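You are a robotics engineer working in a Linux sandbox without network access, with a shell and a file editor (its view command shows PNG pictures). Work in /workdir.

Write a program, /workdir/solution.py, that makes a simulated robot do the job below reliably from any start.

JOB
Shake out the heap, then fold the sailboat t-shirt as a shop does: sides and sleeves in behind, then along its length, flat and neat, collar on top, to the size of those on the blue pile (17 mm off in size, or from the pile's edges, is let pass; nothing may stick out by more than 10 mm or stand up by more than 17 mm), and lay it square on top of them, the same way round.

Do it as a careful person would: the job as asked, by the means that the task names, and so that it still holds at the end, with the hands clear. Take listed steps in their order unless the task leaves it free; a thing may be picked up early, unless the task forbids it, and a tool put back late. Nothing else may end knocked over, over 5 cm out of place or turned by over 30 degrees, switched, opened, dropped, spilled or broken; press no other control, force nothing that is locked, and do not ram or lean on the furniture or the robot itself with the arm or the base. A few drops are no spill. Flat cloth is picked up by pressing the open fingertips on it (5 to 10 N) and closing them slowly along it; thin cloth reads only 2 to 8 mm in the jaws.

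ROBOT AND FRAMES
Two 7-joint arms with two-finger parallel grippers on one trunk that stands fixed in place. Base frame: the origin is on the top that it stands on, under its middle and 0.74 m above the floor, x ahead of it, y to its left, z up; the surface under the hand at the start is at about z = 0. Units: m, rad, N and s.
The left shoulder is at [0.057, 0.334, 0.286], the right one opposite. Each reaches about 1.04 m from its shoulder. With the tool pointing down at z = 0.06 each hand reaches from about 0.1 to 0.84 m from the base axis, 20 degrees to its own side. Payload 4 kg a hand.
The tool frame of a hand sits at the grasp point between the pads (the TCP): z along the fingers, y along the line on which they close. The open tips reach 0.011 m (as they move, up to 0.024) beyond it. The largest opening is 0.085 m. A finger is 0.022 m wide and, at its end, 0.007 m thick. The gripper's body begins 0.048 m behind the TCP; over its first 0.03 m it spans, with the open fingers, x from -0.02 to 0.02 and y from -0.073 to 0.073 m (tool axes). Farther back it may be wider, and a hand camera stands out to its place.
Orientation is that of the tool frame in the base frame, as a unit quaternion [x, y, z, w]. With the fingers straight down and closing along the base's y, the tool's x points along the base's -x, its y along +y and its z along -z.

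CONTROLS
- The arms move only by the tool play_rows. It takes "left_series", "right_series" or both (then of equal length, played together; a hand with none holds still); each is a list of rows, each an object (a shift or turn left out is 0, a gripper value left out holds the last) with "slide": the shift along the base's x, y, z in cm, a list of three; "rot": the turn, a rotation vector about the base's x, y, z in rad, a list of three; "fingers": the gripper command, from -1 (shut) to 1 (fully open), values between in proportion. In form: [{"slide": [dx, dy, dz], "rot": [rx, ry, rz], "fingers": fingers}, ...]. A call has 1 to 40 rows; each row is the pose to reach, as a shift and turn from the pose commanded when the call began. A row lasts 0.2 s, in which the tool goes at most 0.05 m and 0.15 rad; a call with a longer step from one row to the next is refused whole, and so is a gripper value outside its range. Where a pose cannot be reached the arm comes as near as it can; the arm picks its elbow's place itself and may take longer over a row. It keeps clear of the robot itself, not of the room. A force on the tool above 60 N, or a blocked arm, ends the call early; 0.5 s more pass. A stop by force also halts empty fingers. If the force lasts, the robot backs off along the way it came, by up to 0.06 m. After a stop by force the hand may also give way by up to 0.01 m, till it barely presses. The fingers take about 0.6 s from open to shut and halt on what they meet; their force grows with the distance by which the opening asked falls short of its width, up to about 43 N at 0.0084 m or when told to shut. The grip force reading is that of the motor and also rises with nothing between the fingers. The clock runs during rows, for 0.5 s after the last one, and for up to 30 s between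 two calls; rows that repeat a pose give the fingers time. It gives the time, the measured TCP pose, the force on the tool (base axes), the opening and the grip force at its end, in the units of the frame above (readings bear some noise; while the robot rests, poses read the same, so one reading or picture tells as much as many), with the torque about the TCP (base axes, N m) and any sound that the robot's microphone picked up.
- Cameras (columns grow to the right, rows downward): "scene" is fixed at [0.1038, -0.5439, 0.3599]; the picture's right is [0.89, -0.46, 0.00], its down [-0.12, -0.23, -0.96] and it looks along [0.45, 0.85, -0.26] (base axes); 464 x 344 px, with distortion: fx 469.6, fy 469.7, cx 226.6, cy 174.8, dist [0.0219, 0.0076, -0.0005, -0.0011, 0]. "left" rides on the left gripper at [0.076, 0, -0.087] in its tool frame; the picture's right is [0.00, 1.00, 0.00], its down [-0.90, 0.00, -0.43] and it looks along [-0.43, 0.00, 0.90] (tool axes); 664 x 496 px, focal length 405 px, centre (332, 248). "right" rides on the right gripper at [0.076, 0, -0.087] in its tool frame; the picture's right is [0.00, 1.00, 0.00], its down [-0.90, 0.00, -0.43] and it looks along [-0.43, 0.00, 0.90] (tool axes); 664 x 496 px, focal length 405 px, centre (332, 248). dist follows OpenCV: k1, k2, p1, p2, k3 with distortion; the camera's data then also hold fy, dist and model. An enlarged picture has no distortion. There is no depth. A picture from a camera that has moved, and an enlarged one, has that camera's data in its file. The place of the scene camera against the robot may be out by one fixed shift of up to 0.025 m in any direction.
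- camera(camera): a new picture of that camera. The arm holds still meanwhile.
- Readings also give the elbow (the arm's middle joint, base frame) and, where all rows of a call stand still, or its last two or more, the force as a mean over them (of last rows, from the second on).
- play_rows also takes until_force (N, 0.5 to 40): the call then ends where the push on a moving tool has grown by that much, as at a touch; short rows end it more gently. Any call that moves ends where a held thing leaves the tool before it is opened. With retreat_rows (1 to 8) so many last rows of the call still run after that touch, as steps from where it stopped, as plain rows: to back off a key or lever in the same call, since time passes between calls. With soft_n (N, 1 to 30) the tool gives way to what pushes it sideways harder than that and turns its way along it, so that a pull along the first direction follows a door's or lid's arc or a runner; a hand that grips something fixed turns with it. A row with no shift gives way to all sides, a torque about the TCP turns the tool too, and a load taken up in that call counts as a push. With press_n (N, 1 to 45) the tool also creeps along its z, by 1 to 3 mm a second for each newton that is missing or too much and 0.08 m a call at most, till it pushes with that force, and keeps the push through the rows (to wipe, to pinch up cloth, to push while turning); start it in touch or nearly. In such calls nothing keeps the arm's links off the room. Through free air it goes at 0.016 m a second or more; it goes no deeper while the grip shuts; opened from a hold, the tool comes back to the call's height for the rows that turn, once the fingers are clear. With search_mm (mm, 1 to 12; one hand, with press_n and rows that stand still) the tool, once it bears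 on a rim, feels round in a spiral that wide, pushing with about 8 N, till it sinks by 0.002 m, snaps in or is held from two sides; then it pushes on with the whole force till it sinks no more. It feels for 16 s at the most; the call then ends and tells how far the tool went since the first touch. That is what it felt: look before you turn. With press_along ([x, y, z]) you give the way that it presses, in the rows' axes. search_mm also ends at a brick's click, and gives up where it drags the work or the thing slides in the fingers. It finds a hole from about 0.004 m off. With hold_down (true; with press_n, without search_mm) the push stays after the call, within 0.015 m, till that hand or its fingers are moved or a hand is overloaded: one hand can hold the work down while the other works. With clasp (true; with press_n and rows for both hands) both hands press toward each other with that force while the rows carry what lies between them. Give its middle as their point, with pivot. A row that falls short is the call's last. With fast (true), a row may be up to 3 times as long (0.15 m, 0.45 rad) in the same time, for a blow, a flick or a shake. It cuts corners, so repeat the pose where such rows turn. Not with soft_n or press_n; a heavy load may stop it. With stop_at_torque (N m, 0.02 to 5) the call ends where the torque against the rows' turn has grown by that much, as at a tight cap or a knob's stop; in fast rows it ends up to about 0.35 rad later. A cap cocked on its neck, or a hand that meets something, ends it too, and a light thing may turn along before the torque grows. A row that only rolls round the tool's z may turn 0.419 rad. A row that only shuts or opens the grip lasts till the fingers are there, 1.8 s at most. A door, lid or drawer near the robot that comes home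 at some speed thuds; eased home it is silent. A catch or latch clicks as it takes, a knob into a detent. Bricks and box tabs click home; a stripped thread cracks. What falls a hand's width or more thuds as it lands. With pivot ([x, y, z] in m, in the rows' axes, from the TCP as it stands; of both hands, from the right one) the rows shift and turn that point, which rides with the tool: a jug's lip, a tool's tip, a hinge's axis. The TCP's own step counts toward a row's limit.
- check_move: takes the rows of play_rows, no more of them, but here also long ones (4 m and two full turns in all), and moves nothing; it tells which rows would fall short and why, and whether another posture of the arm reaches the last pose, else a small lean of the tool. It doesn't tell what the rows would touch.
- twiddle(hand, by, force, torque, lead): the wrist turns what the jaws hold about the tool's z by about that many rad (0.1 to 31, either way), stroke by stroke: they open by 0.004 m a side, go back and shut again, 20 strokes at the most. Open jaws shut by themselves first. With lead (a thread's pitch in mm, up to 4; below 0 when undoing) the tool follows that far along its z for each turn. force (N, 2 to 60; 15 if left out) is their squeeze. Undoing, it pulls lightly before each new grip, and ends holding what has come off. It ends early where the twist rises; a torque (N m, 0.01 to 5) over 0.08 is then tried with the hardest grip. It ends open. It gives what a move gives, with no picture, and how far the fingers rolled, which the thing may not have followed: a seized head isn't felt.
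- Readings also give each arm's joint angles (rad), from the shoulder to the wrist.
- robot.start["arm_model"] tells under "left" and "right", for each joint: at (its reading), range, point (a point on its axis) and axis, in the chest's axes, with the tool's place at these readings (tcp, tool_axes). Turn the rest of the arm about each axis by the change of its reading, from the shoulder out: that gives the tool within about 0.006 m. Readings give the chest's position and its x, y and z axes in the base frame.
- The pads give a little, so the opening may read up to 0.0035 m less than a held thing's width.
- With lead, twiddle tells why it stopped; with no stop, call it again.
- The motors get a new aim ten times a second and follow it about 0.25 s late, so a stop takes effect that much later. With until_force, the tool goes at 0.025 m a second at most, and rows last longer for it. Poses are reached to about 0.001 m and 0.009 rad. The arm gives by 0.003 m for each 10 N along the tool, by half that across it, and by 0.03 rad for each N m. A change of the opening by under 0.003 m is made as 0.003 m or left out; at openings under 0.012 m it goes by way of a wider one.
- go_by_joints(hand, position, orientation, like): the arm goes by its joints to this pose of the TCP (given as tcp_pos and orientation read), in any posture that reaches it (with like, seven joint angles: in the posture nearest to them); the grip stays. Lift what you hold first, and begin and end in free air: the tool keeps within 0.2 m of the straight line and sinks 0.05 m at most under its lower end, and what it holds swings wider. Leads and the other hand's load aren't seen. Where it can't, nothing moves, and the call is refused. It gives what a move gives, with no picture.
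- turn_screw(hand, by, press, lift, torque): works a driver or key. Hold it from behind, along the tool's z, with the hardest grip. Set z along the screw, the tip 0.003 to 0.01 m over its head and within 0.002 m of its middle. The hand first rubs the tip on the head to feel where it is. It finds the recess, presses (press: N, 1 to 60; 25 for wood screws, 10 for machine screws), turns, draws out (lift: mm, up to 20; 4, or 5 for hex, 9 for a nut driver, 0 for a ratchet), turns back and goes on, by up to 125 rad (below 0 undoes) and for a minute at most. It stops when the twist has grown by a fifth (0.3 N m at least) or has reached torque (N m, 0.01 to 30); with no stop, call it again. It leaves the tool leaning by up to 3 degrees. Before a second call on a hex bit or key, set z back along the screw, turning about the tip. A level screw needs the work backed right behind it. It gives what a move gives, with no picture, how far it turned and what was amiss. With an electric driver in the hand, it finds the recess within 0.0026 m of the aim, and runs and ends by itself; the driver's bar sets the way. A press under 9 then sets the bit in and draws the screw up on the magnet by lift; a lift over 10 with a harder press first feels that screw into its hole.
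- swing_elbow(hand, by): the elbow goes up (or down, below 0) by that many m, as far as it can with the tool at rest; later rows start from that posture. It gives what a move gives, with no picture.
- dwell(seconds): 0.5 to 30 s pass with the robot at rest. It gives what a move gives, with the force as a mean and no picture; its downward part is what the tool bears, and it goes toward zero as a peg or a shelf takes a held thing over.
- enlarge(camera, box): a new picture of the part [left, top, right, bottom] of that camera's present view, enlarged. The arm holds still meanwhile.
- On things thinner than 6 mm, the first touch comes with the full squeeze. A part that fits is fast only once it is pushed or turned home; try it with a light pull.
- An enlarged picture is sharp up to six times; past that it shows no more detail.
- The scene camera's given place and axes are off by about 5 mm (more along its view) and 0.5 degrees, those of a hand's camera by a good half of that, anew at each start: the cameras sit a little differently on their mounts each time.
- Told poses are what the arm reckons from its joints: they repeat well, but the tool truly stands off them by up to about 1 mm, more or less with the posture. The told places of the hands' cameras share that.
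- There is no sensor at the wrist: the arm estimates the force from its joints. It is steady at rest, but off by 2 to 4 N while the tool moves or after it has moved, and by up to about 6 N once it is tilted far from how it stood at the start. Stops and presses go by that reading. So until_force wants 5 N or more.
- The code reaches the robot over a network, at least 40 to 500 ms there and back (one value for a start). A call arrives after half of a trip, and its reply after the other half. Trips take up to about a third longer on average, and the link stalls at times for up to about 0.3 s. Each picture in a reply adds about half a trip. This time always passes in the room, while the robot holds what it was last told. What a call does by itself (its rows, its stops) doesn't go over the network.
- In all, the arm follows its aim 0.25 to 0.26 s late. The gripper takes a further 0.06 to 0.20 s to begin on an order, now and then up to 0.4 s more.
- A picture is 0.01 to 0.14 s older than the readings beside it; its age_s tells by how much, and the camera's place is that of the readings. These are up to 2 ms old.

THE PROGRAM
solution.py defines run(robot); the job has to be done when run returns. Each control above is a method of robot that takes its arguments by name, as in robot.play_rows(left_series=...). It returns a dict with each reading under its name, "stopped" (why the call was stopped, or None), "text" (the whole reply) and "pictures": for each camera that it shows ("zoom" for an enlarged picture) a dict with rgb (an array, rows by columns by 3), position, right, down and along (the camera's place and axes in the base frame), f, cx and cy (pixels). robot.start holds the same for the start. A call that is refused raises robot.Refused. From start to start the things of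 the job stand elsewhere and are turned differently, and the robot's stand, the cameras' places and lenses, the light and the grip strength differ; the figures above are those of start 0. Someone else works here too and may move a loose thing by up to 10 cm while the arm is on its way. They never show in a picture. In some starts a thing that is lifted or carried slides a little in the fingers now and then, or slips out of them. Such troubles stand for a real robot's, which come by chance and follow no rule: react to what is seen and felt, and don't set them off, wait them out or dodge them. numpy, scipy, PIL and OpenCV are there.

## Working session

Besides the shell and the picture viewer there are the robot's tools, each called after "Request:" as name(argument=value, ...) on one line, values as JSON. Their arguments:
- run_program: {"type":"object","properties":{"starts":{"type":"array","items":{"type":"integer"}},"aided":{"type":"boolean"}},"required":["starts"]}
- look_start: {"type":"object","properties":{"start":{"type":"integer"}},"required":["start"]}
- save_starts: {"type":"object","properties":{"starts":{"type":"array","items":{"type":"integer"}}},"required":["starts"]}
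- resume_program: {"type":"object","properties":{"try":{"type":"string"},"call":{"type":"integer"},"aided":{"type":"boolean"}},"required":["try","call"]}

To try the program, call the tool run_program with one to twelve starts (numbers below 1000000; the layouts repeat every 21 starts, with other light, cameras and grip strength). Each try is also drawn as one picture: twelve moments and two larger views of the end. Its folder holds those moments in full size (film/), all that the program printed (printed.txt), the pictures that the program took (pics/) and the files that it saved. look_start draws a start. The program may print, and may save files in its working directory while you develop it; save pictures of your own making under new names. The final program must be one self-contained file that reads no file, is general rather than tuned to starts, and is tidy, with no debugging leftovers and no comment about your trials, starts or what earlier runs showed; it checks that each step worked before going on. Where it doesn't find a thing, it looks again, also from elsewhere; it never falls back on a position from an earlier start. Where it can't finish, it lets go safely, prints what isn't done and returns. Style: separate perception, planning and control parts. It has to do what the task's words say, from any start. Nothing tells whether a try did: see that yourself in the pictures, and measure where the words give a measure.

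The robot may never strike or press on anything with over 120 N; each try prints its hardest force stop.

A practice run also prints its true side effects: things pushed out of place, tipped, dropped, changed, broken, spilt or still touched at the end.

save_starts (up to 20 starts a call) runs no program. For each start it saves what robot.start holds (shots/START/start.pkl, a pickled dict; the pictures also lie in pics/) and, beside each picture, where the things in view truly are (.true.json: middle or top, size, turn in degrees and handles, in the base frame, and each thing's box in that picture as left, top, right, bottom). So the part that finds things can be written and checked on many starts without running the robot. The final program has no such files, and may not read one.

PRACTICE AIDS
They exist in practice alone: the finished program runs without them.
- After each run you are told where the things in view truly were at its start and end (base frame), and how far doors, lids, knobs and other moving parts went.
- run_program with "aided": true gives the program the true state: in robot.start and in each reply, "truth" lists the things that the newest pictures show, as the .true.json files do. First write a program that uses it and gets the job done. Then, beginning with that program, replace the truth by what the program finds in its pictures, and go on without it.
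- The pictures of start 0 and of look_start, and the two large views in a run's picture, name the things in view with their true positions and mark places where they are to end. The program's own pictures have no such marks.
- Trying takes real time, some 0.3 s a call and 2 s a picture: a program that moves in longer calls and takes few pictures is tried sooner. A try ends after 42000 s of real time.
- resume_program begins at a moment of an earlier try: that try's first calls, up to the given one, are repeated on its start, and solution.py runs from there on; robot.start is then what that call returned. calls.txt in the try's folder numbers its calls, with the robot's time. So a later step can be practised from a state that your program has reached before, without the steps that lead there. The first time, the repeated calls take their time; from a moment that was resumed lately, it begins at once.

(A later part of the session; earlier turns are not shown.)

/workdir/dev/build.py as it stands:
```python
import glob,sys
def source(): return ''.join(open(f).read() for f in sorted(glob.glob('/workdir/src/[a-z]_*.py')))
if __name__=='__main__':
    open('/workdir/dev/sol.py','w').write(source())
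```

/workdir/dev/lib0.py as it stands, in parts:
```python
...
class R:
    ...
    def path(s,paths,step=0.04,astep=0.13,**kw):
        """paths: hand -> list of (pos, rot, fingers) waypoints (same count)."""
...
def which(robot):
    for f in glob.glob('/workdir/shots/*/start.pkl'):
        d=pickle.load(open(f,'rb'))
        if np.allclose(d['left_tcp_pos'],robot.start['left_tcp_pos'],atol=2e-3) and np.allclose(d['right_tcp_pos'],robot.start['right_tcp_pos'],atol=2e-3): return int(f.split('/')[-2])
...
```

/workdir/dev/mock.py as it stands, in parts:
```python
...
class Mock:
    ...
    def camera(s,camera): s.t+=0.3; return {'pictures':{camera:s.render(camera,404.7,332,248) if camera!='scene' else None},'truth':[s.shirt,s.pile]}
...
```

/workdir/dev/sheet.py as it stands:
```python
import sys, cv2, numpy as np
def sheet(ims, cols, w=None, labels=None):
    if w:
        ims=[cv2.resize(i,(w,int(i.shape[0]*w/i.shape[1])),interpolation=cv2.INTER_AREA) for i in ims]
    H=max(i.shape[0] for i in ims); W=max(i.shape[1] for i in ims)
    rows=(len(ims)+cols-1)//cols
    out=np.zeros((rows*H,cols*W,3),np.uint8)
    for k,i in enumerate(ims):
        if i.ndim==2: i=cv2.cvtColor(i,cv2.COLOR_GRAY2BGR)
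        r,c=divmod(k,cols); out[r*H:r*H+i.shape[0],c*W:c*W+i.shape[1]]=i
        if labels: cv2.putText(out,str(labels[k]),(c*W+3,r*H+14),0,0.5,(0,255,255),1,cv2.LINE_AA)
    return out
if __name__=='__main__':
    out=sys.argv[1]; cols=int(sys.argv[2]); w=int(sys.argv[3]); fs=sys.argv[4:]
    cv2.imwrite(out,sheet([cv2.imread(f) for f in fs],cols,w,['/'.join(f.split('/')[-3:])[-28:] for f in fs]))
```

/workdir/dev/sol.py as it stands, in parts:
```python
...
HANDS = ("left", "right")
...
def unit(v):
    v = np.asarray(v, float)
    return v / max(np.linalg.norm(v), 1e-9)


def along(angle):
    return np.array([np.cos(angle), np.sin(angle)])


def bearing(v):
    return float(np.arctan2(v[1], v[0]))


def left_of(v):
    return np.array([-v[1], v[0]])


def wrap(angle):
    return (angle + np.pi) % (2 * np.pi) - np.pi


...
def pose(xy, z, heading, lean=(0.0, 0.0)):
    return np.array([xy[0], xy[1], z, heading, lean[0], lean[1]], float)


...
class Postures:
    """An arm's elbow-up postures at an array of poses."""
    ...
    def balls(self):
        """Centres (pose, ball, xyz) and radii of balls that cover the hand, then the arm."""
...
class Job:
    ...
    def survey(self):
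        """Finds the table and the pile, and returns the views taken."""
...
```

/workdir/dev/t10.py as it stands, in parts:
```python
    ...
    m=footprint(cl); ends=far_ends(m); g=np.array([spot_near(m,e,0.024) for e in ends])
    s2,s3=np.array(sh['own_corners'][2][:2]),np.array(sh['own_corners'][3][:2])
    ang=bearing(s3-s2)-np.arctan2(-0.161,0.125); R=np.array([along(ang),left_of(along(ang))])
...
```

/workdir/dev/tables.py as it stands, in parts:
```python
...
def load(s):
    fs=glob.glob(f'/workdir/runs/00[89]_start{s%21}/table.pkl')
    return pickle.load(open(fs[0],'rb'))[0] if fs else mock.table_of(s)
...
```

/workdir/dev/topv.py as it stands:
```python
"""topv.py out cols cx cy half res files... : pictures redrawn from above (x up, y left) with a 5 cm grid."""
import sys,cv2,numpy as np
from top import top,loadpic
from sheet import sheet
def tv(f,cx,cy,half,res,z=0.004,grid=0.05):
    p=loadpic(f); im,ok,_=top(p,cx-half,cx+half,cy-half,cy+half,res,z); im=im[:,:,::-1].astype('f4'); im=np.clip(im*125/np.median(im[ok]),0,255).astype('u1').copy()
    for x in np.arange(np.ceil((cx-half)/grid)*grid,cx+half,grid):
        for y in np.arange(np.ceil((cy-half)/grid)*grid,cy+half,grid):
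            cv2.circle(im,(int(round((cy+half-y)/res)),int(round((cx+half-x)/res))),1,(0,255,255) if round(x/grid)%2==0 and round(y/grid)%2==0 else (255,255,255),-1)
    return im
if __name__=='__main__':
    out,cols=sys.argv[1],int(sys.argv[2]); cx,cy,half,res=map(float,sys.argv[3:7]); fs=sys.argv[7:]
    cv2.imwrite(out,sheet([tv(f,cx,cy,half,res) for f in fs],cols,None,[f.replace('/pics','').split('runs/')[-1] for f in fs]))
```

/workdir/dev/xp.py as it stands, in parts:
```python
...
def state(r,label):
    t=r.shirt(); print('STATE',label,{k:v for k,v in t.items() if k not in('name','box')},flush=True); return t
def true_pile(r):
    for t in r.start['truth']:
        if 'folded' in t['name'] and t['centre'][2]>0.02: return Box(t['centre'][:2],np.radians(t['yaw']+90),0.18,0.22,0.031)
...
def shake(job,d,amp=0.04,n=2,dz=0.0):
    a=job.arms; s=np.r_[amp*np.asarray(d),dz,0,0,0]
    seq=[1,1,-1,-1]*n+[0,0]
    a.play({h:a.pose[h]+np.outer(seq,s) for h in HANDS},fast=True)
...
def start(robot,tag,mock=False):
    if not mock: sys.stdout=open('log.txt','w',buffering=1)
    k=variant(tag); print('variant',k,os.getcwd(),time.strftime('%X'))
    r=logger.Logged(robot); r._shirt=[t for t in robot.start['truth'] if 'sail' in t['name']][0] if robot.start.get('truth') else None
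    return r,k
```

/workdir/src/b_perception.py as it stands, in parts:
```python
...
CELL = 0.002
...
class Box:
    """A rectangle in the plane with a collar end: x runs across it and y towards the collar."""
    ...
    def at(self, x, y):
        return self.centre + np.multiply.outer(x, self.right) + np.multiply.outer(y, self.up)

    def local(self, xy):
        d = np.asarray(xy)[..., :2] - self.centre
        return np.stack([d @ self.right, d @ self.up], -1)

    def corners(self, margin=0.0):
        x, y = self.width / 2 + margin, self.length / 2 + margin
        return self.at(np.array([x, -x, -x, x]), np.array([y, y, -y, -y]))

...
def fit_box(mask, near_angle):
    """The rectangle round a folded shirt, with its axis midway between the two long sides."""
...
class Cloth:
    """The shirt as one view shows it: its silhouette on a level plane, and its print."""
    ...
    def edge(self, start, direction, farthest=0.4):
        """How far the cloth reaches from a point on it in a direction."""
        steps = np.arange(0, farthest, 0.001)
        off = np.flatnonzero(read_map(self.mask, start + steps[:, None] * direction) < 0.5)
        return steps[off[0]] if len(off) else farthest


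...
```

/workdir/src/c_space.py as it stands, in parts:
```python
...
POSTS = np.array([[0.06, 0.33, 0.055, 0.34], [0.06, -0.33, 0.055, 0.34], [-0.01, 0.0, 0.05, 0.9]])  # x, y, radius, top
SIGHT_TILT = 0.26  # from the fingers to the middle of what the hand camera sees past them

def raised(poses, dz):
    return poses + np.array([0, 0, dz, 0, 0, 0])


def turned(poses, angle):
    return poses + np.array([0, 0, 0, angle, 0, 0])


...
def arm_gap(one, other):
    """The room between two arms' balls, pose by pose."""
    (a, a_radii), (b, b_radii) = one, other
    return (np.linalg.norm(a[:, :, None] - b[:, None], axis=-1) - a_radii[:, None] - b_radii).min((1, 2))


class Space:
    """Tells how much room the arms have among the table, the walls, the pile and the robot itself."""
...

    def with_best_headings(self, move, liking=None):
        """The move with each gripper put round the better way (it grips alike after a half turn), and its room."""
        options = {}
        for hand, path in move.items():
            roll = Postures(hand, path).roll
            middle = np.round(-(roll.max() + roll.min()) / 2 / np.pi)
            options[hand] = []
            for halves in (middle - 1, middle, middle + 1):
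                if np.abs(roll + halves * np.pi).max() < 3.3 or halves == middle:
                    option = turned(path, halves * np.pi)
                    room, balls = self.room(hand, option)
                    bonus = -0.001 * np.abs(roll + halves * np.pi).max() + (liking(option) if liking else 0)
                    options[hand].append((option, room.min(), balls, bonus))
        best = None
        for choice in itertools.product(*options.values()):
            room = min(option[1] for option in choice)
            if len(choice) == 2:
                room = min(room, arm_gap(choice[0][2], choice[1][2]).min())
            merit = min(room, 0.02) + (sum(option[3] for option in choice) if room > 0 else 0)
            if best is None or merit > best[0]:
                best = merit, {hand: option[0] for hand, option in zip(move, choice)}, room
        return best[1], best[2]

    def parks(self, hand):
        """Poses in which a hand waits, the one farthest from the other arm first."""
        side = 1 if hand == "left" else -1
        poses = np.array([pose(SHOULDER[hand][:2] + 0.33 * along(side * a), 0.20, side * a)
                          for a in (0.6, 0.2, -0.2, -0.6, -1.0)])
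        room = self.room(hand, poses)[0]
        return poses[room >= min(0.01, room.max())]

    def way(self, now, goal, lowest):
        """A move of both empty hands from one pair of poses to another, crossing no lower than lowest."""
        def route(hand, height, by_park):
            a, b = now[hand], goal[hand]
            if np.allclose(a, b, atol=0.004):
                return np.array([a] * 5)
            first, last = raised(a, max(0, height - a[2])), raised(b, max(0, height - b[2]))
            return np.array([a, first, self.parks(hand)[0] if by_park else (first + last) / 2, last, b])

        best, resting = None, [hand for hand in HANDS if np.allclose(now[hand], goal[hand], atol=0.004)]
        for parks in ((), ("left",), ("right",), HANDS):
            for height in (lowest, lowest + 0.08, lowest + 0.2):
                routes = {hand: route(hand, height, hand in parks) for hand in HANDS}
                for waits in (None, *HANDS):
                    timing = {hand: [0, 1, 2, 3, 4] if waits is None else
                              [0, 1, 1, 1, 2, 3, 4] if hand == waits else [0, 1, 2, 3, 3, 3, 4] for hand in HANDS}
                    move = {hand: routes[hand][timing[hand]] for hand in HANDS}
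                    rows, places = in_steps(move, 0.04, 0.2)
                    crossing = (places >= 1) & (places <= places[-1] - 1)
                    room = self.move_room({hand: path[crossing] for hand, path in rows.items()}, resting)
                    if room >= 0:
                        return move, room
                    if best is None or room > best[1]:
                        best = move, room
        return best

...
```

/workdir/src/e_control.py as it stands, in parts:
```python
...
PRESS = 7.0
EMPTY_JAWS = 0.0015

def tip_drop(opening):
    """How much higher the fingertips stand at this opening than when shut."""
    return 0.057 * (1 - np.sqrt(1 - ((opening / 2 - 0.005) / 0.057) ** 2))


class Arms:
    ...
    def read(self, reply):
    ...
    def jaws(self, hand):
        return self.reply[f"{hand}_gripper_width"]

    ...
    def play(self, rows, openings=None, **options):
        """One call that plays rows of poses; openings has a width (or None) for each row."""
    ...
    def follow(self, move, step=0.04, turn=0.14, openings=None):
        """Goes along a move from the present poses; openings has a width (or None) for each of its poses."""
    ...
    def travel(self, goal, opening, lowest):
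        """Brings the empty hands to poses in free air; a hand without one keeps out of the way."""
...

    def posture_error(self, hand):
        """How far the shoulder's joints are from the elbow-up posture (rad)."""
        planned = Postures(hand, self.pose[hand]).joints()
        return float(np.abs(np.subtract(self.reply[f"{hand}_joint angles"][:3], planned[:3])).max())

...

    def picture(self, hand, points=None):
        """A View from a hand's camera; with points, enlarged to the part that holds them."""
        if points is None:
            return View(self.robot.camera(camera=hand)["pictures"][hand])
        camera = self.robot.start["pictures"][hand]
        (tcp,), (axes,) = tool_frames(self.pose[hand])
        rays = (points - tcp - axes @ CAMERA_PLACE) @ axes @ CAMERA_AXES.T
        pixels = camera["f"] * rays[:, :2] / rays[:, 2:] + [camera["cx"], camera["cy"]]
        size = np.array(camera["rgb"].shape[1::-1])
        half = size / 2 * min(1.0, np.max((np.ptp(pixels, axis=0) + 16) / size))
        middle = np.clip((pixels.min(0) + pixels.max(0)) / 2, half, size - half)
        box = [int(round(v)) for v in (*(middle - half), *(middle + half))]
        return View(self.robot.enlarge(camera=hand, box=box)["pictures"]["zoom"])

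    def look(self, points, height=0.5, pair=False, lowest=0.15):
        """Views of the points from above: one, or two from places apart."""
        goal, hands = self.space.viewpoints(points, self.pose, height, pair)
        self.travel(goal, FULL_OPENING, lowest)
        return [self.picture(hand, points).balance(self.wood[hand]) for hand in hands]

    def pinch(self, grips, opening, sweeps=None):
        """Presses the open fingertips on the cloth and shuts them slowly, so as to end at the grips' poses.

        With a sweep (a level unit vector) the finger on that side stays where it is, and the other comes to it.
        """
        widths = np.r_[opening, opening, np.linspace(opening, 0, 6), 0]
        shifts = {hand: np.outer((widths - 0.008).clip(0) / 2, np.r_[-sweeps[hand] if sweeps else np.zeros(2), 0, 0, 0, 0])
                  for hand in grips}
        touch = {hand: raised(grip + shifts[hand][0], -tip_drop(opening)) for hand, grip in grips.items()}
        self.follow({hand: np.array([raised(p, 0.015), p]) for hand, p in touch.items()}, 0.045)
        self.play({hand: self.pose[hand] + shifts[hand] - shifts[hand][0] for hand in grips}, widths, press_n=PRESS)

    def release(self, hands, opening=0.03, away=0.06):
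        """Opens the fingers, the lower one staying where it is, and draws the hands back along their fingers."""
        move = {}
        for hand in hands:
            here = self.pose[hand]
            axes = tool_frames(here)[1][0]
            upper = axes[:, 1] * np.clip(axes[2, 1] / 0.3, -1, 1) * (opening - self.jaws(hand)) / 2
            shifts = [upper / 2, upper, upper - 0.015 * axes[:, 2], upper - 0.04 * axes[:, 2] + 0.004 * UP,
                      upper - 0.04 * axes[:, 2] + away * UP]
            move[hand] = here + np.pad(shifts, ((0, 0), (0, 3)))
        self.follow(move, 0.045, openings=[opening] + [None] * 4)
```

View /workdir/view/b.png

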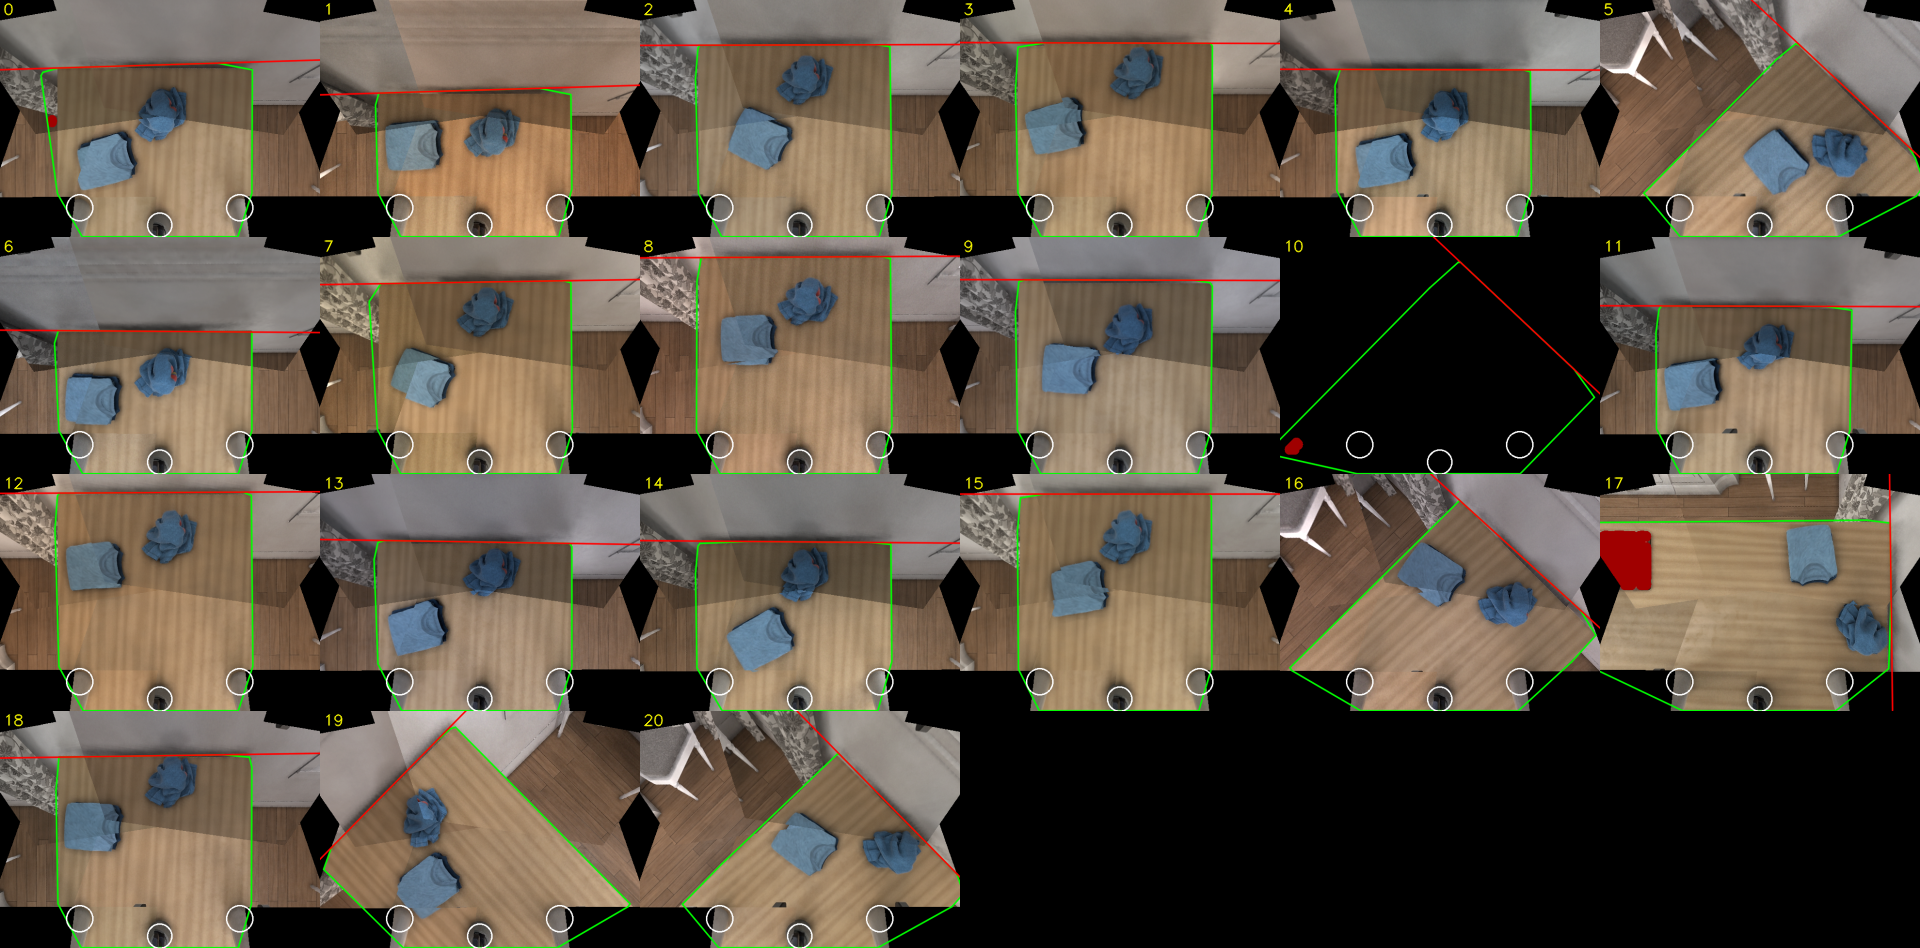

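```bash
cd /workdir/dev && python topv.py ../view/a.png 4 0.47 -0.135 0.3 0.0015 $(ls ../runs/007_start*/pics/02[0-3]_zoom.png) && for f in ../runs/007_start*/log.txt; do sed -n 2p $f | tr '\n' ' '; echo $f | cut -d/ -f3; done
```

```text
{'lay': 1, 'second': ['sh'], 'wide': 1} 007_start12
{'lay': 1, 'second': ['hem'], 'roll': 1} 007_start18
{'lay': 1, 'second': ['hem'], 'edge': 1} 007_start29
{'lay': 1, 'second': ['sh']} 007_start33
{'lay': -1, 'second': [], 'fling': 1} 007_start39
{'lay': -1, 'second': ['hem'], 'back': 1} 007_start50
{'lay': 1, 'second': ['collar']} 007_start54
{'lay': -1, 'second': ['hem']} 007_start60
{'lay': 1, 'second': ['hem'], 'fast': 1} 007_start71
{'lay': 1, 'second': ['hem', 'sh2']} 007_start75
{'lay': 1, 'second': ['hem']} 007_start8
{'lay': 1, 'second': ['flip']} 007_start81
```

View /workdir/view/a.png

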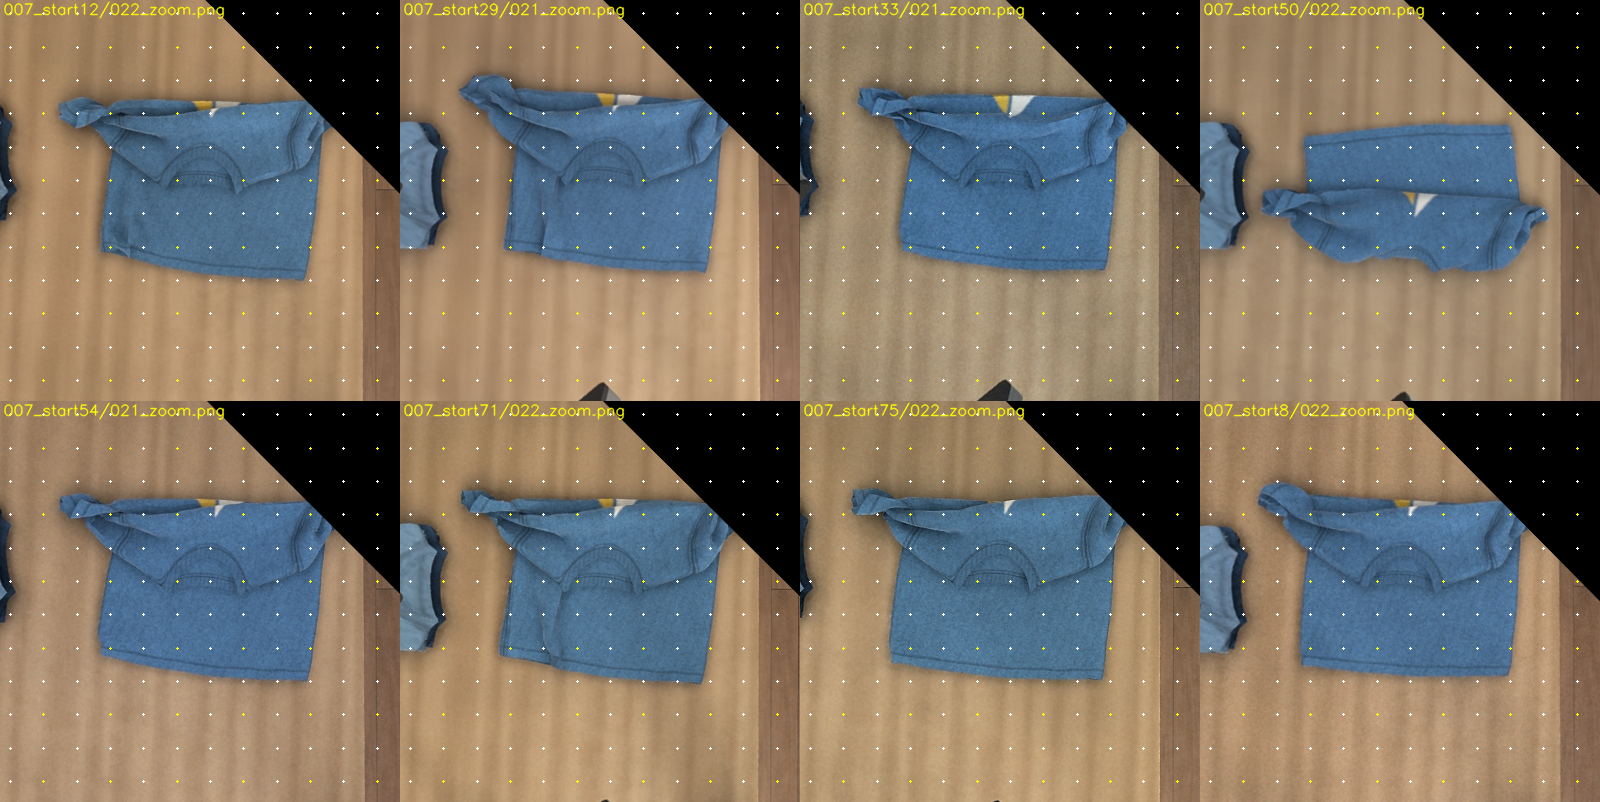

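```bash
cd /workdir && python - <<'E'
import re
p='src/b_perception.py'; s=open(p).read()
s+='''

def corner_of(cloth, direction, inset):
    """The point of the cloth that lies farthest in a direction, moved inwards by inset."""
    reach = cloth.outline @ unit(direction)
    return cloth.outline[reach > reach.max() - 0.002].mean(0) - inset * unit(direction)


def fit_body(cloth, near_angle):
    """The body of a shirt that lies flat, as a Box from side to side and from the hem to the collar's tips."""
    angle = near_angle
    for _ in range(4):
        frame = Box(cloth.centre, angle, 0, 0)
        x, y = frame.local(cloth.outline).T
        hem = np.median(y[(np.abs(x) < 0.07) & (y < 0)])
        lower = (y > hem + 0.04) & (y < hem + 0.22)
        (left_slope, left), (right_slope, right) = (np.polyfit(y[lower & side], x[lower & side], 1)
                                                    for side in (x < 0, x > 0))
        angle -= np.arctan((left_slope + right_slope) / 2)
    top = y[np.abs(x - (left + right) / 2) < 0.08].max()
    width = right - left + (right_slope - left_slope) * (hem + 0.13)
    return Box(frame.at((left + right) / 2, (hem + top) / 2), frame.angle, width + CELL, top - hem + CELL)
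'''
open(p,'w').write(s)

p='src/c_space.py'; s=open(p).read()
a=s.index('    def with_best_headings'); b=s.index('    def parks')
s=s[:a]+'''    def leaned(self, hand, path, beside=None):
        """The path leant as little as gives the arm room (beside another arm's balls): cost, path, room, balls."""
        count, kinds = len(path), len(EXTRA_LEANS)
        extra = np.tile(EXTRA_LEANS, (count, 1, 1))
        extra[0] = np.outer(np.linspace(-0.6, 0.6, kinds), along(path[0, 3]))  # both fingertips have to touch
        options = path[:, None] + np.pad(extra, ((0, 0), (0, 0), (4, 0)))
        room, (centres, radii) = self.room(hand, options.reshape(-1, 6))
        if beside is not None:
            room = np.minimum(room, arm_gap((centres, radii), (np.repeat(beside[0], kinds, 0), beside[1])))
        room = room.reshape(count, kinds)
        low = np.clip(1.3 - path[:, 2:3] / 0.15, 0.2, 1.0)
        cost = 300 * np.clip(MARGIN - room, 0, None) + 2 * low * (extra ** 2).sum(-1)
        total, back = cost[0], []
        for k in range(1, count):
            ways = total[:, None] + 2 * ((extra[k - 1][:, None] - extra[k]) ** 2).sum(-1)
            back.append(ways.argmin(0))
            total = ways.min(0) + cost[k]
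        picks = [int(total.argmin())]
        for step in back[::-1]:
            picks.insert(0, step[picks[0]])
        chosen = np.arange(count), picks
        return total.min(), options[chosen], room[chosen].min(), (centres.reshape(count, kinds, -1, 3)[chosen], radii)

    def ways_round(self, hand, path):
        """The path with the gripper put round either way (it grips alike after a half turn), leant to fit."""
        roll = Postures(hand, path).roll
        middle = np.round(-(roll.max() + roll.min()) / 2 / np.pi)
        options = []
        for halves in (middle - 1, middle, middle + 1):
            farthest = np.abs(roll + halves * np.pi).max()
            if farthest < 3.1 or halves == middle:
                plain = turned(path, halves * np.pi)
                cost, *rest = self.leaned(hand, plain)
                options.append((cost + 0.05 * farthest, *rest, plain))
        return options

    def fit(self, paths):
        """Gives each of one or two paths to a hand so that the arms have room: cost, move and room."""
        if len(paths) == 1:
            return min(((cost, {hand: path}, room) for hand in HANDS
                        for cost, path, room, *_ in self.ways_round(hand, paths[0])), key=lambda option: option[0])
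        pairs = [pair for order in (paths, paths[::-1])
                 for pair in itertools.product(*(self.ways_round(hand, path) for hand, path in zip(HANDS, order)))]
        best = np.inf, None, -1.0
        for pair in sorted(pairs, key=lambda pair: pair[0][0] + pair[1][0]):
            if pair[0][0] + pair[1][0] >= best[0]:
                break
            fits = [option[:4] for option in pair]
            gap = arm_gap(fits[0][3], fits[1][3]).min()
            if gap < MARGIN:
                for k in (0, 1, 0):
                    fits[k] = self.leaned(HANDS[k], pair[k][4], fits[1 - k][3])
                gap = arm_gap(fits[0][3], fits[1][3]).min()
            if fits[0][0] + fits[1][0] < best[0]:
                best = (fits[0][0] + fits[1][0], {hand: fitted[1] for hand, fitted in zip(HANDS, fits)},
                        min(gap, *(self.room(hand, fitted[1])[0].min() for hand, fitted in zip(HANDS, fits))))
        return best

'''+s[b:]
s=s.replace('''SIGHT_TILT = 0.26''','''MARGIN = 0.012
EXTRA_LEANS = np.array([np.zeros(2)] + [r * along(a) for r in (0.2, 0.4, 0.6, 0.85) for a in np.arange(8) * np.pi / 4])
SIGHT_TILT = 0.26''')
s=s.replace("for parks in ((), (\"left\",), (\"right\",), HANDS):","for parks in ((), (\"left\",), (\"right\",), HANDS) if self.table else ((),):")
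open(p,'w').write(s)

p='src/e_control.py'; s=open(p).read()
a=s.index('    def posture_error'); b=s.index('    def picture')
s=s[:a]+s[b:]
s=s.replace('EMPTY_JAWS = 0.0015','EMPTY_JAWS = 0.0007')
a=s.index('    def pinch'); b=s.index('    def release')
s=s[:a]+'''    def pinch(self, grips, opening, sweeps=None, closing=6):
        """Presses the open fingertips on the cloth and shuts them slowly, so as to end at the grips' poses.

        With a sweep (a level unit vector) the finger on that side stays where it is, and the other comes to it.
        """
        widths = np.r_[opening, opening, np.linspace(opening, 0, closing + 1)[1:], 0, 0]
        shifts, touch = {}, {}
        for hand, grip in grips.items():
            sweep = sweeps[hand] if sweeps else 0.05 * left_of(along(grip[3]))
            shifts[hand] = np.outer(widths / 2, np.r_[-sweep, 0, 0, 0, 0])
            touch[hand] = raised(grip + shifts[hand][0], 0.011 * np.linalg.norm(grip[4:]) - tip_drop(opening))
        self.follow({hand: np.array([raised(p, 0.015), p]) for hand, p in touch.items()}, 0.045)
        self.play({hand: self.pose[hand] + shifts[hand] - shifts[hand][0] for hand in grips}, widths,
                  press_n=PRESS, press_along=[0, 0, -1])

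'''+s[b:]
open(p,'w').write(s)
E
cat > src/d_plan.py <<'E'


# ----------------------------------------------------------------------------
# Planning: the paths of the steps
#
# Each function gives the hands' paths from the pinch to the release; Space.fit
# then decides which hand takes which.
# ----------------------------------------------------------------------------

ON_TABLE, LAID = 0.004, 0.012


def carry_over(grips, headings, stations, half, final_headings):
    """Two paths that lift two grips and take them side by side through stations (middle, z, direction, lean).

    The first grip ends on the left of the stations' direction.
    """
    first_middle, first_z, direction, _ = stations[0]
    middle, span = (grips[0] + grips[1]) / 2, grips[0] - grips[1]
    turn = wrap(bearing(left_of(direction)) - bearing(span))
    paths = []
    for side, grip, heading, final in zip((1, -1), grips, headings, final_headings):
        final = heading + turn + wrap(2 * (final - heading - turn)) / 2
        knots = [pose(grip, ON_TABLE, heading), pose(grip, 0.08, heading)]
        for share in (0.25, 0.5, 0.75):
            apart = np.linalg.norm(span) / 2 * (1 - share) + half * share
            place = middle + share * (first_middle - middle) + side * apart * along(bearing(span) + share * turn)
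            knots.append(pose(place, 0.08 + (first_z - 0.08) * share ** 0.5, heading + share * (final - heading)))
        knots += [pose(place + side * half * left_of(way), z, final, lean) for place, z, way, lean in stations]
        paths.append(np.array(knots))
    return paths


def fold_over(grip, end, heading, rise, end_z, lean, start_z=ON_TABLE):
    """A path on an arch from a grip to its end; rise is the arch's height against half its span."""
    angles = np.linspace(0, np.pi, 7)
    share = (1 - np.cos(angles)) / 2
    z = start_z + share * (end_z - start_z) + rise * np.linalg.norm(end - grip) / 2 * np.sin(angles)
    leans = np.outer(np.clip(angles / np.pi * 1.2, 0, 1) * lean, unit(end - grip))
    return np.column_stack([grip + np.outer(share, end - grip), z, np.full(7, heading), leans])
E
cat > dev/exp3.py <<'E'
from xp import *
# side: closing ('x' across the edge, 'y' along it), lean, rise, sleeve ray angle, sweep
S=[dict(c='x',l=0.0,r=0.8,a=35),dict(c='x',l=0.5,r=0.8,a=35),dict(c='y',l=0.0,r=0.8,a=35),dict(c='y',l=0.8,r=0.8,a=35),
   dict(c='x',l=0.5,r=0.6,a=55),dict(c='y',l=0.5,r=0.6,a=55),dict(c='x',l=0.3,r=0.9,a=15),dict(c='y',l=0.5,r=0.9,a=15),
   dict(c='x',l=0.5,r=0.8,a=35,sw=1),dict(c='x',l=0.3,r=0.7,a=45,sw=1),dict(c='y',l=0.5,r=0.7,a=45),dict(c='x',l=0.3,r=0.7,a=45)]
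L=[dict(o=2,c='y',l=0.4,r=0.5),dict(o=1,c='y',l=0.4,r=0.6),dict(o=2,c='x',l=0.6,r=0.5),dict(o=1,c='x',l=0.6,r=0.6),dict(o=2,c='y',l=0.4,r=0.8),dict(o=2,c='x',l=0.6,r=0.3)]
def plan(job,paths,label):
    cost,move,room=job.space.fit(paths); print('PLAN',label,round(cost,2),round(room,3),{h:(p[0],np.abs(p[:,4:]).max()) for h,p in move.items()}); return move
def grab(job,move,opening,sweeps=None,closing=6):
    a=job.arms
    a.travel({h:raised(p[0],0.05) for h,p in move.items()},opening,0.14)
    a.pinch({h:p[0] for h,p in move.items()},opening,sweeps,closing)
    print('  jaws',[a.jaws(h) for h in move])
def part(move,a,b=None): return {h:p[a:b] for h,p in move.items()}
def see(job,r,pts,label,z=0.004,h=0.48,pile=True):
    pts=np.c_[pts,np.zeros(len(pts))]; v=job.arms.look(pts,h)[0]; state(r,label)
    return Cloth(v,job.table,job.space.pile if pile else None,z)
def run(robot,mock=None):
    r,k=start(robot,'e3',mock is not None); k=(k if mock is None else mock)%12
    job=Job(r); a=job.arms
    job.survey(); pile=job.space.pile=true_pile(r); t=state(r,'start')
    s2,s3=np.array(t['own_corners'][2][:2]),np.array(t['own_corners'][3][:2])
    ang=bearing(s3-s2)-np.arctan2(-0.161,0.125); R=np.array([along(ang),left_of(along(ang))])
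    gl,gr=s2+np.array([0,-0.014])@R,s3+np.array([0.010,-0.002])@R
    cy=-0.12; X=np.array([1.0,0]); O=np.zeros(2); P=lambda x:np.array([x,cy])
    st=[(P(0.40),0.33,X,O),(P(0.27),0.30,X,O),(P(0.435),0.156,X,O),(P(0.60),LAID,X,O)]
    m=plan(job,carry_over([gl,gr],[np.radians(132)+ang,ang-np.radians(5)],st,0.195,[np.pi/2]*2),'first')
    grab(job,m,0.055,closing=[6,10][k%2]); a.follow(part(m,1,6),0.045); shake(job,X); a.follow(part(m,6),0.045); a.release(HANDS,0.04)
    c=see(job,r,Box(P(0.47),0,0.46,0.36).corners(),'lay1')
    g=[corner_of(c,[-1,s],0.008) for s in(1,-1)]; print('hem',g)
    st=[(P(0.56),0.47,X,-0.6*X),(P(0.72),0.44,X,-0.85*X),(P(0.57),0.297,X,-0.55*X),(P(0.42),0.154,X,-0.25*X),(P(0.27),LAID,X,O)]
    m=plan(job,carry_over(g,[np.pi/2]*2,st,0.153,[np.pi/2]*2),'second')
    grab(job,m,0.04); a.follow(part(m,1,6),0.045); shake(job,X); a.follow(part(m,6),0.045); a.release(HANDS,0.04)
    site=Box(P(0.48),0,0.46,0.48)
    c=see(job,r,site.corners(),'flat'); body=fit_body(c,0.0); print('BODY',vars(body))
    folds(job,r,k,c,body,site)
def folds(job,r,k,c,body,site):
    a=job.arms; pile=job.space.pile; hem=-body.length/2; F=0.086
    for s,v in zip((-1,1),(S[k],S[(k+5)%12])):
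        print('SIDE',s,v)
        root=body.at(s*0.11,hem+0.28); d=s*body.right*np.cos(np.radians(v['a']))+body.up*np.sin(np.radians(v['a']))
        g=[corner_of(c,s*body.right-body.up,0.008),root+(c.edge(root,d)-0.010)*d]
        heading=body.angle+(0 if v['c']=='x' else np.pi/2); paths=[]
        for p,z in zip(g,(0.012,0.016)):
            x,y=body.local(p); paths.append(fold_over(p,body.at(2*s*F-x,y),heading,v['r'],z,v['l']))
        print('  grips',body.local(np.array(g)))
        m=plan(job,paths,'side')
        grab(job,m,0.03 if v.get('sw') else 0.04,{h:-s*body.right for h in m} if v.get('sw') else None)
        a.follow(part(m,1,4),0.025); r.camera(camera='scene'); a.follow(part(m,4),0.025); r.camera(camera='scene'); a.release(HANDS,0.025)
        c=see(job,r,site.corners(),'side')
    strip=fit_box(c.mask,body.angle); print('STRIP',vars(strip),body.local(strip.centre))
    v=L[k%6]; print('LENGTH',v); hem=-strip.length/2; line=hem+0.21; e=1 if v['o']==2 else -1
    heading=strip.angle+(np.pi/2 if v['c']=='y' else 0); paths=[]
    for s in(-1,1):
        root=strip.at(s*(strip.width/2-0.018),0); p=root+(c.edge(root,e*strip.up)-0.014)*e*strip.up; x,y=strip.local(p)
        paths.append(fold_over(p,strip.at(x,2*line-y-e*0.012),heading,v['r'],0.022,v['l'],0.008))
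    m=plan(job,paths,'length'); grab(job,m,0.045)
    a.follow(part(m,1,4),0.03); r.camera(camera='scene'); a.follow(part(m,4),0.03); r.camera(camera='scene'); a.release(HANDS,0.03)
    area=Box(strip.at(0,-e*0.1),strip.angle,0.3,0.34)
    c=see(job,r,area.corners(),'packet',0.012,0.42); r.camera(camera='scene')
    pk=fit_box(c.mask,strip.angle+(np.pi if e>0 else 0)); print('PACKET',vars(pk))
    closing='xy'[k//6]; print('CARRY',closing); g=[]
    for s in(-1,1):
        root=pk.at(s*(pk.width/2-0.018),0); g.append(root+(c.edge(root,pk.up)-0.018)*pk.up)
    loc=pk.local(np.array(g)); far=loc[:,1].mean()+pk.length/2; half=np.ptp(loc[:,0])/2
    if v['o']==1: g=g[::-1]
    h=pk.angle+(np.pi/2 if closing=='y' else 0); U=pile.up; base=-0.112; O=np.zeros(2); top=0.042
    st=[(pile.at(0,base),top+far+0.05,U,O),(pile.at(0,base),top+far-0.01,U,O)]
    st+=[(pile.at(0,base+q*far),top+0.016+(1-q)**0.8*(far-0.03),U,0.4*q*U) for q in(0.25,0.5,0.75,1.0)]
    paths=carry_over(g,[h,h],st,half,[pile.angle+(np.pi/2 if closing=='y' else 0)]*2)
    for p in paths: p[0,2]=0.014
    m=plan(job,paths,'carry'); grab(job,m,0.05)
    a.follow(part(m,1,6),0.035); r.camera(camera='scene'); state(r,'hanging'); a.follow(part(m,6),0.025); r.camera(camera='scene'); a.release(HANDS,0.035)
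    c=see(job,r,pile.corners(0.06),'final',0.055,0.42,False); r.camera(camera='scene')
    print('done',time.strftime('%X'))
E
sed -i 's/exp2/exp3/g' solution.py; cd dev && python build.py && cat t9.py
```

```text
import sys,io,contextlib,traceback,mock,exp2,sol,numpy as np
for s in (0,1,2,5,6,8,10,14,16,17,19,20):
    m=mock.Mock(s,mock.table_of(s),True)
    buf=io.StringIO()
    try:
        with contextlib.redirect_stdout(buf): exp2.run(m,s)
    except Exception: print(buf.getvalue()[-200:], traceback.format_exc()[-400:])
    print(s,'t',round(m.t),'worst',round(m.worst,3),*[l for l in buf.getvalue().split('\n') if 'PILE' in l])
```

```bash
cd /workdir/dev && cat > t11.py <<'E'
import sys,io,contextlib,traceback,mock,exp3,sol,tables,time,numpy as np
half=np.array([[0.1615,0],[0.1615,0.255],[0.2,0.255],[0.215,0.29],[0.195,0.36],[0.15,0.395],[0.094,0.415],[0.052,0.438],[0.03,0.427]])
SH=np.vstack([half,(half*[-1,1])[::-1]])
def put(P): return np.c_[0.27+P[:,1],-0.12-P[:,0]]
def clipx(P,lo,hi): return np.c_[P[:,0].clip(lo,hi),P[:,1]]
def hook(k):
    n=[0]
    def h(s,w0):
        if w0['left']<0.001 and s.w['left']>0.01:
            i=n[0]; n[0]+=1; o=exp3.L[k%6]['o']; strip=clipx(SH,-0.092,0.092)
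            pk=np.c_[strip[:,0],strip[:,1].clip(0.208,1)]
            if o==2: pk[:,1]=0.42-pk[:,1]
            P=[put(np.array([[0.16,0.08],[0.2,0.33],[-0.2,0.33],[-0.16,0.08]])),put(SH),put(clipx(SH,-0.092,1)),put(strip),put(pk),put(pk)][i]
            s.polys=[(P,(65,110,150))]
    return h
for k in map(int,sys.argv[1:]):
    s=(8,12,15)[k%3]; m=mock.Mock(s,tables.load(s),True); m.hook=hook(k)
    buf=io.StringIO(); t=time.time()
    try:
        with contextlib.redirect_stdout(buf): exp3.run(m,k)
    except Exception: print(buf.getvalue()[-200:], traceback.format_exc()[-500:])
    print(k,s,'t',round(m.t),'worst',round(m.worst,3),'cpu',round(time.time()-t,1),*[' '.join(l.split()[1:4])+';' for l in buf.getvalue().split('\n') if l.startswith('PLAN')],buf.getvalue().count('MOCK'))
    open('/tmp/mock.txt','w').write(buf.getvalue())
E
python t11.py 0 1 2 3 4 5 6 7 8 9 10 11; grep -E '^(PLAN|BODY|STRIP|PACKET|  grips|  MOCK)' /tmp/mock.txt | cut -c1-220
```

```text
0 8 t 129 worst -0.018 cpu 1.4 first 0.66 0.012; second 0.53 0.012; side 0.09 0.019; side 0.2 0.014; length 8.86 0.016; carry 1.63 0.014; 1
1 12 t 128 worst -0.014 cpu 1.4 first 0.66 0.012; second 0.53 0.012; side 0.1 0.019; side 0.1 0.015; length 1.52 0.014; carry 6.48 0.006; 3
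2 15 t 132 worst -0.02 cpu 1.4 first 0.66 0.012; second 0.53 0.012; side 0.09 0.019; side 0.2 0.015; length 3.99 0.008; carry 2.18 0.013; 5
w=0.0250 g=10 F=[0, 0, 0] q=[1.2, 1.2, 0.0, 0.5, 0.1, 2.1, 0.4] e=[0.21, -0.04, 0.42] r:[0.607, -0.187, 0.121] w=0.0250 g=10 F=[0, 0, 0] q=[-0.1, 0.9, 0.0, 1.4, -0.9, 1.2, -0.9] e=[0.38, -0.38, 0.55]
 e.corners(),'side')
  File "/workdir/dev/exp3.py", line 16, in see
    pts=np.c_[pts,np.zeros(len(pts))]; v=job.arms.look(pts,h)[0]; state(r,label)
                                         ~~~~~~~~~~~~~^^^^^^^
  File "/workdir/dev/sol.py", line 802, in look
    self.travel(goal, FULL_OPENING, lowest)
    ~~~~~~~~~~~^^^^^^^^^^^^^^^^^^^^^^^^^^^^
  File "/workdir/dev/sol.py", line 774, in travel
    raise Failure("no free way for the arms was found")
sol.Failure: no free way for the arms was found

3 8 t 70 worst -0.012 cpu 0.6 first 0.66 0.012; second 0.53 0.012; side 0.3 0.014; 1
4 12 t 133 worst -0.082 cpu 1.4 first 0.66 0.012; second 0.53 0.012; side 0.24 0.019; side 0.2 0.019; length 6.61 0.012; carry 5.36 0.014; 7
5 15 t 131 worst -0.026 cpu 1.5 first 0.66 0.012; second 0.53 0.012; side 0.24 0.019; side 0.2 0.015; length 4.34 0.008; carry 2.18 0.013; 5
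6 8 t 131 worst -0.026 cpu 1.3 first 0.66 0.012; second 0.53 0.012; side 0.1 0.019; side 0.2 0.019; length 8.86 0.016; carry 2.63 0.013; 1
7 12 t 134 worst -0.014 cpu 1.4 first 0.66 0.012; second 0.53 0.012; side 0.14 0.031; side 0.28 0.016; length 1.52 0.014; carry 3.86 0.01; 1
8 15 t 129 worst -0.021 cpu 1.3 first 0.66 0.012; second 0.53 0.012; side 0.1 0.019; side 0.02 0.015; length 3.99 0.008; carry 3.68 0.013; 7
9 8 t 129 worst -0.016 cpu 1.3 first 0.66 0.012; second 0.53 0.012; side 0.09 0.019; side 0.28 0.016; length 3.4 0.014; carry 2.24 0.014; 1
10 12 t 130 worst -0.025 cpu 1.3 first 0.66 0.012; second 0.53 0.012; side 0.13 0.013; side 0.57 0.012; length 6.61 0.012; carry 4.3 0.01; 4
'left': (array([ 0.277, -0.272,  0.004,  0.001,  0.112,  0.   ]), np.float64(0.49999949581559644)), 'right': (array([ 0.637, -0.291,  0.004,  0.001,  0.   ,  0.   ]), np.float64(0.4999994958155965))}
 -s*body.right for h in m} if v.get('sw') else None)
    ~~~~^^^^^^^^^^^^^^^^^^^^^^^^^^^^^^^^^^^^^^^^^^^^^^^^^^^^^^^^^^^^^^^^^^^^^^^^^^^^^^^^^^^^^^^^^^^
  File "/workdir/dev/exp3.py", line 11, in grab
    a.travel({h:raised(p[0],0.05) for h,p in move.items()},opening,0.14)
    ~~~~~~~~^^^^^^^^^^^^^^^^^^^^^^^^^^^^^^^^^^^^^^^^^^^^^^^^^^^^^^^^^^^^
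  File "/workdir/dev/sol.py", line 774, in travel
    raise Failure("no free way for the arms was found")
sol.Failure: no free way for the arms was found

11 15 t 71 worst -0.004 cpu 0.7 first 0.66 0.012; second 0.53 0.012; side 0.09 0.031; side 0.2 0.015; 0
PLAN first 0.66 0.012 {'left': (array([ 0.591,  0.045,  0.004, -0.936,  0.   ,  0.   ]), np.float64(0.0)), 'right': (array([ 0.711, -0.117,  0.004, -0.185,  0.   ,  0.   ]), np.float64(0.4))}
PLAN second 0.53 0.012 {'left': (array([ 0.36 ,  0.032,  0.004, -1.571,  0.   ,  0.   ]), np.float64(0.85)), 'right': (array([ 0.357, -0.272,  0.004,  1.571,  0.   ,  0.037]), np.float64(0.7085786437626905))}
BODY {'centre': array([ 0.488, -0.12 ]), 'angle': np.float64(0.0014201189925428185), 'width': np.float64(0.32251362346280277), 'length': np.float64(0.438080507106567), 'height': 0.0, 'up': array([1.   , 0.001]), 'right':
  grips [[-0.152 -0.211]
PLAN side 0.09 0.031 {'left': (array([0.277, 0.032, 0.004, 0.001, 0.   , 0.   ]), np.float64(0.2999996974893579)), 'right': (array([0.625, 0.067, 0.004, 0.001, 0.   , 0.   ]), np.float64(0.2999996974893579))}
  grips [[ 0.152 -0.211]
PLAN side 0.2 0.015 {'left': (array([ 0.277, -0.272,  0.004,  0.001,  0.112,  0.   ]), np.float64(0.49999949581559644)), 'right': (array([ 0.637, -0.291,  0.004,  0.001,  0.   ,  0.   ]), np.float64(0.4999994958155965))}
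```

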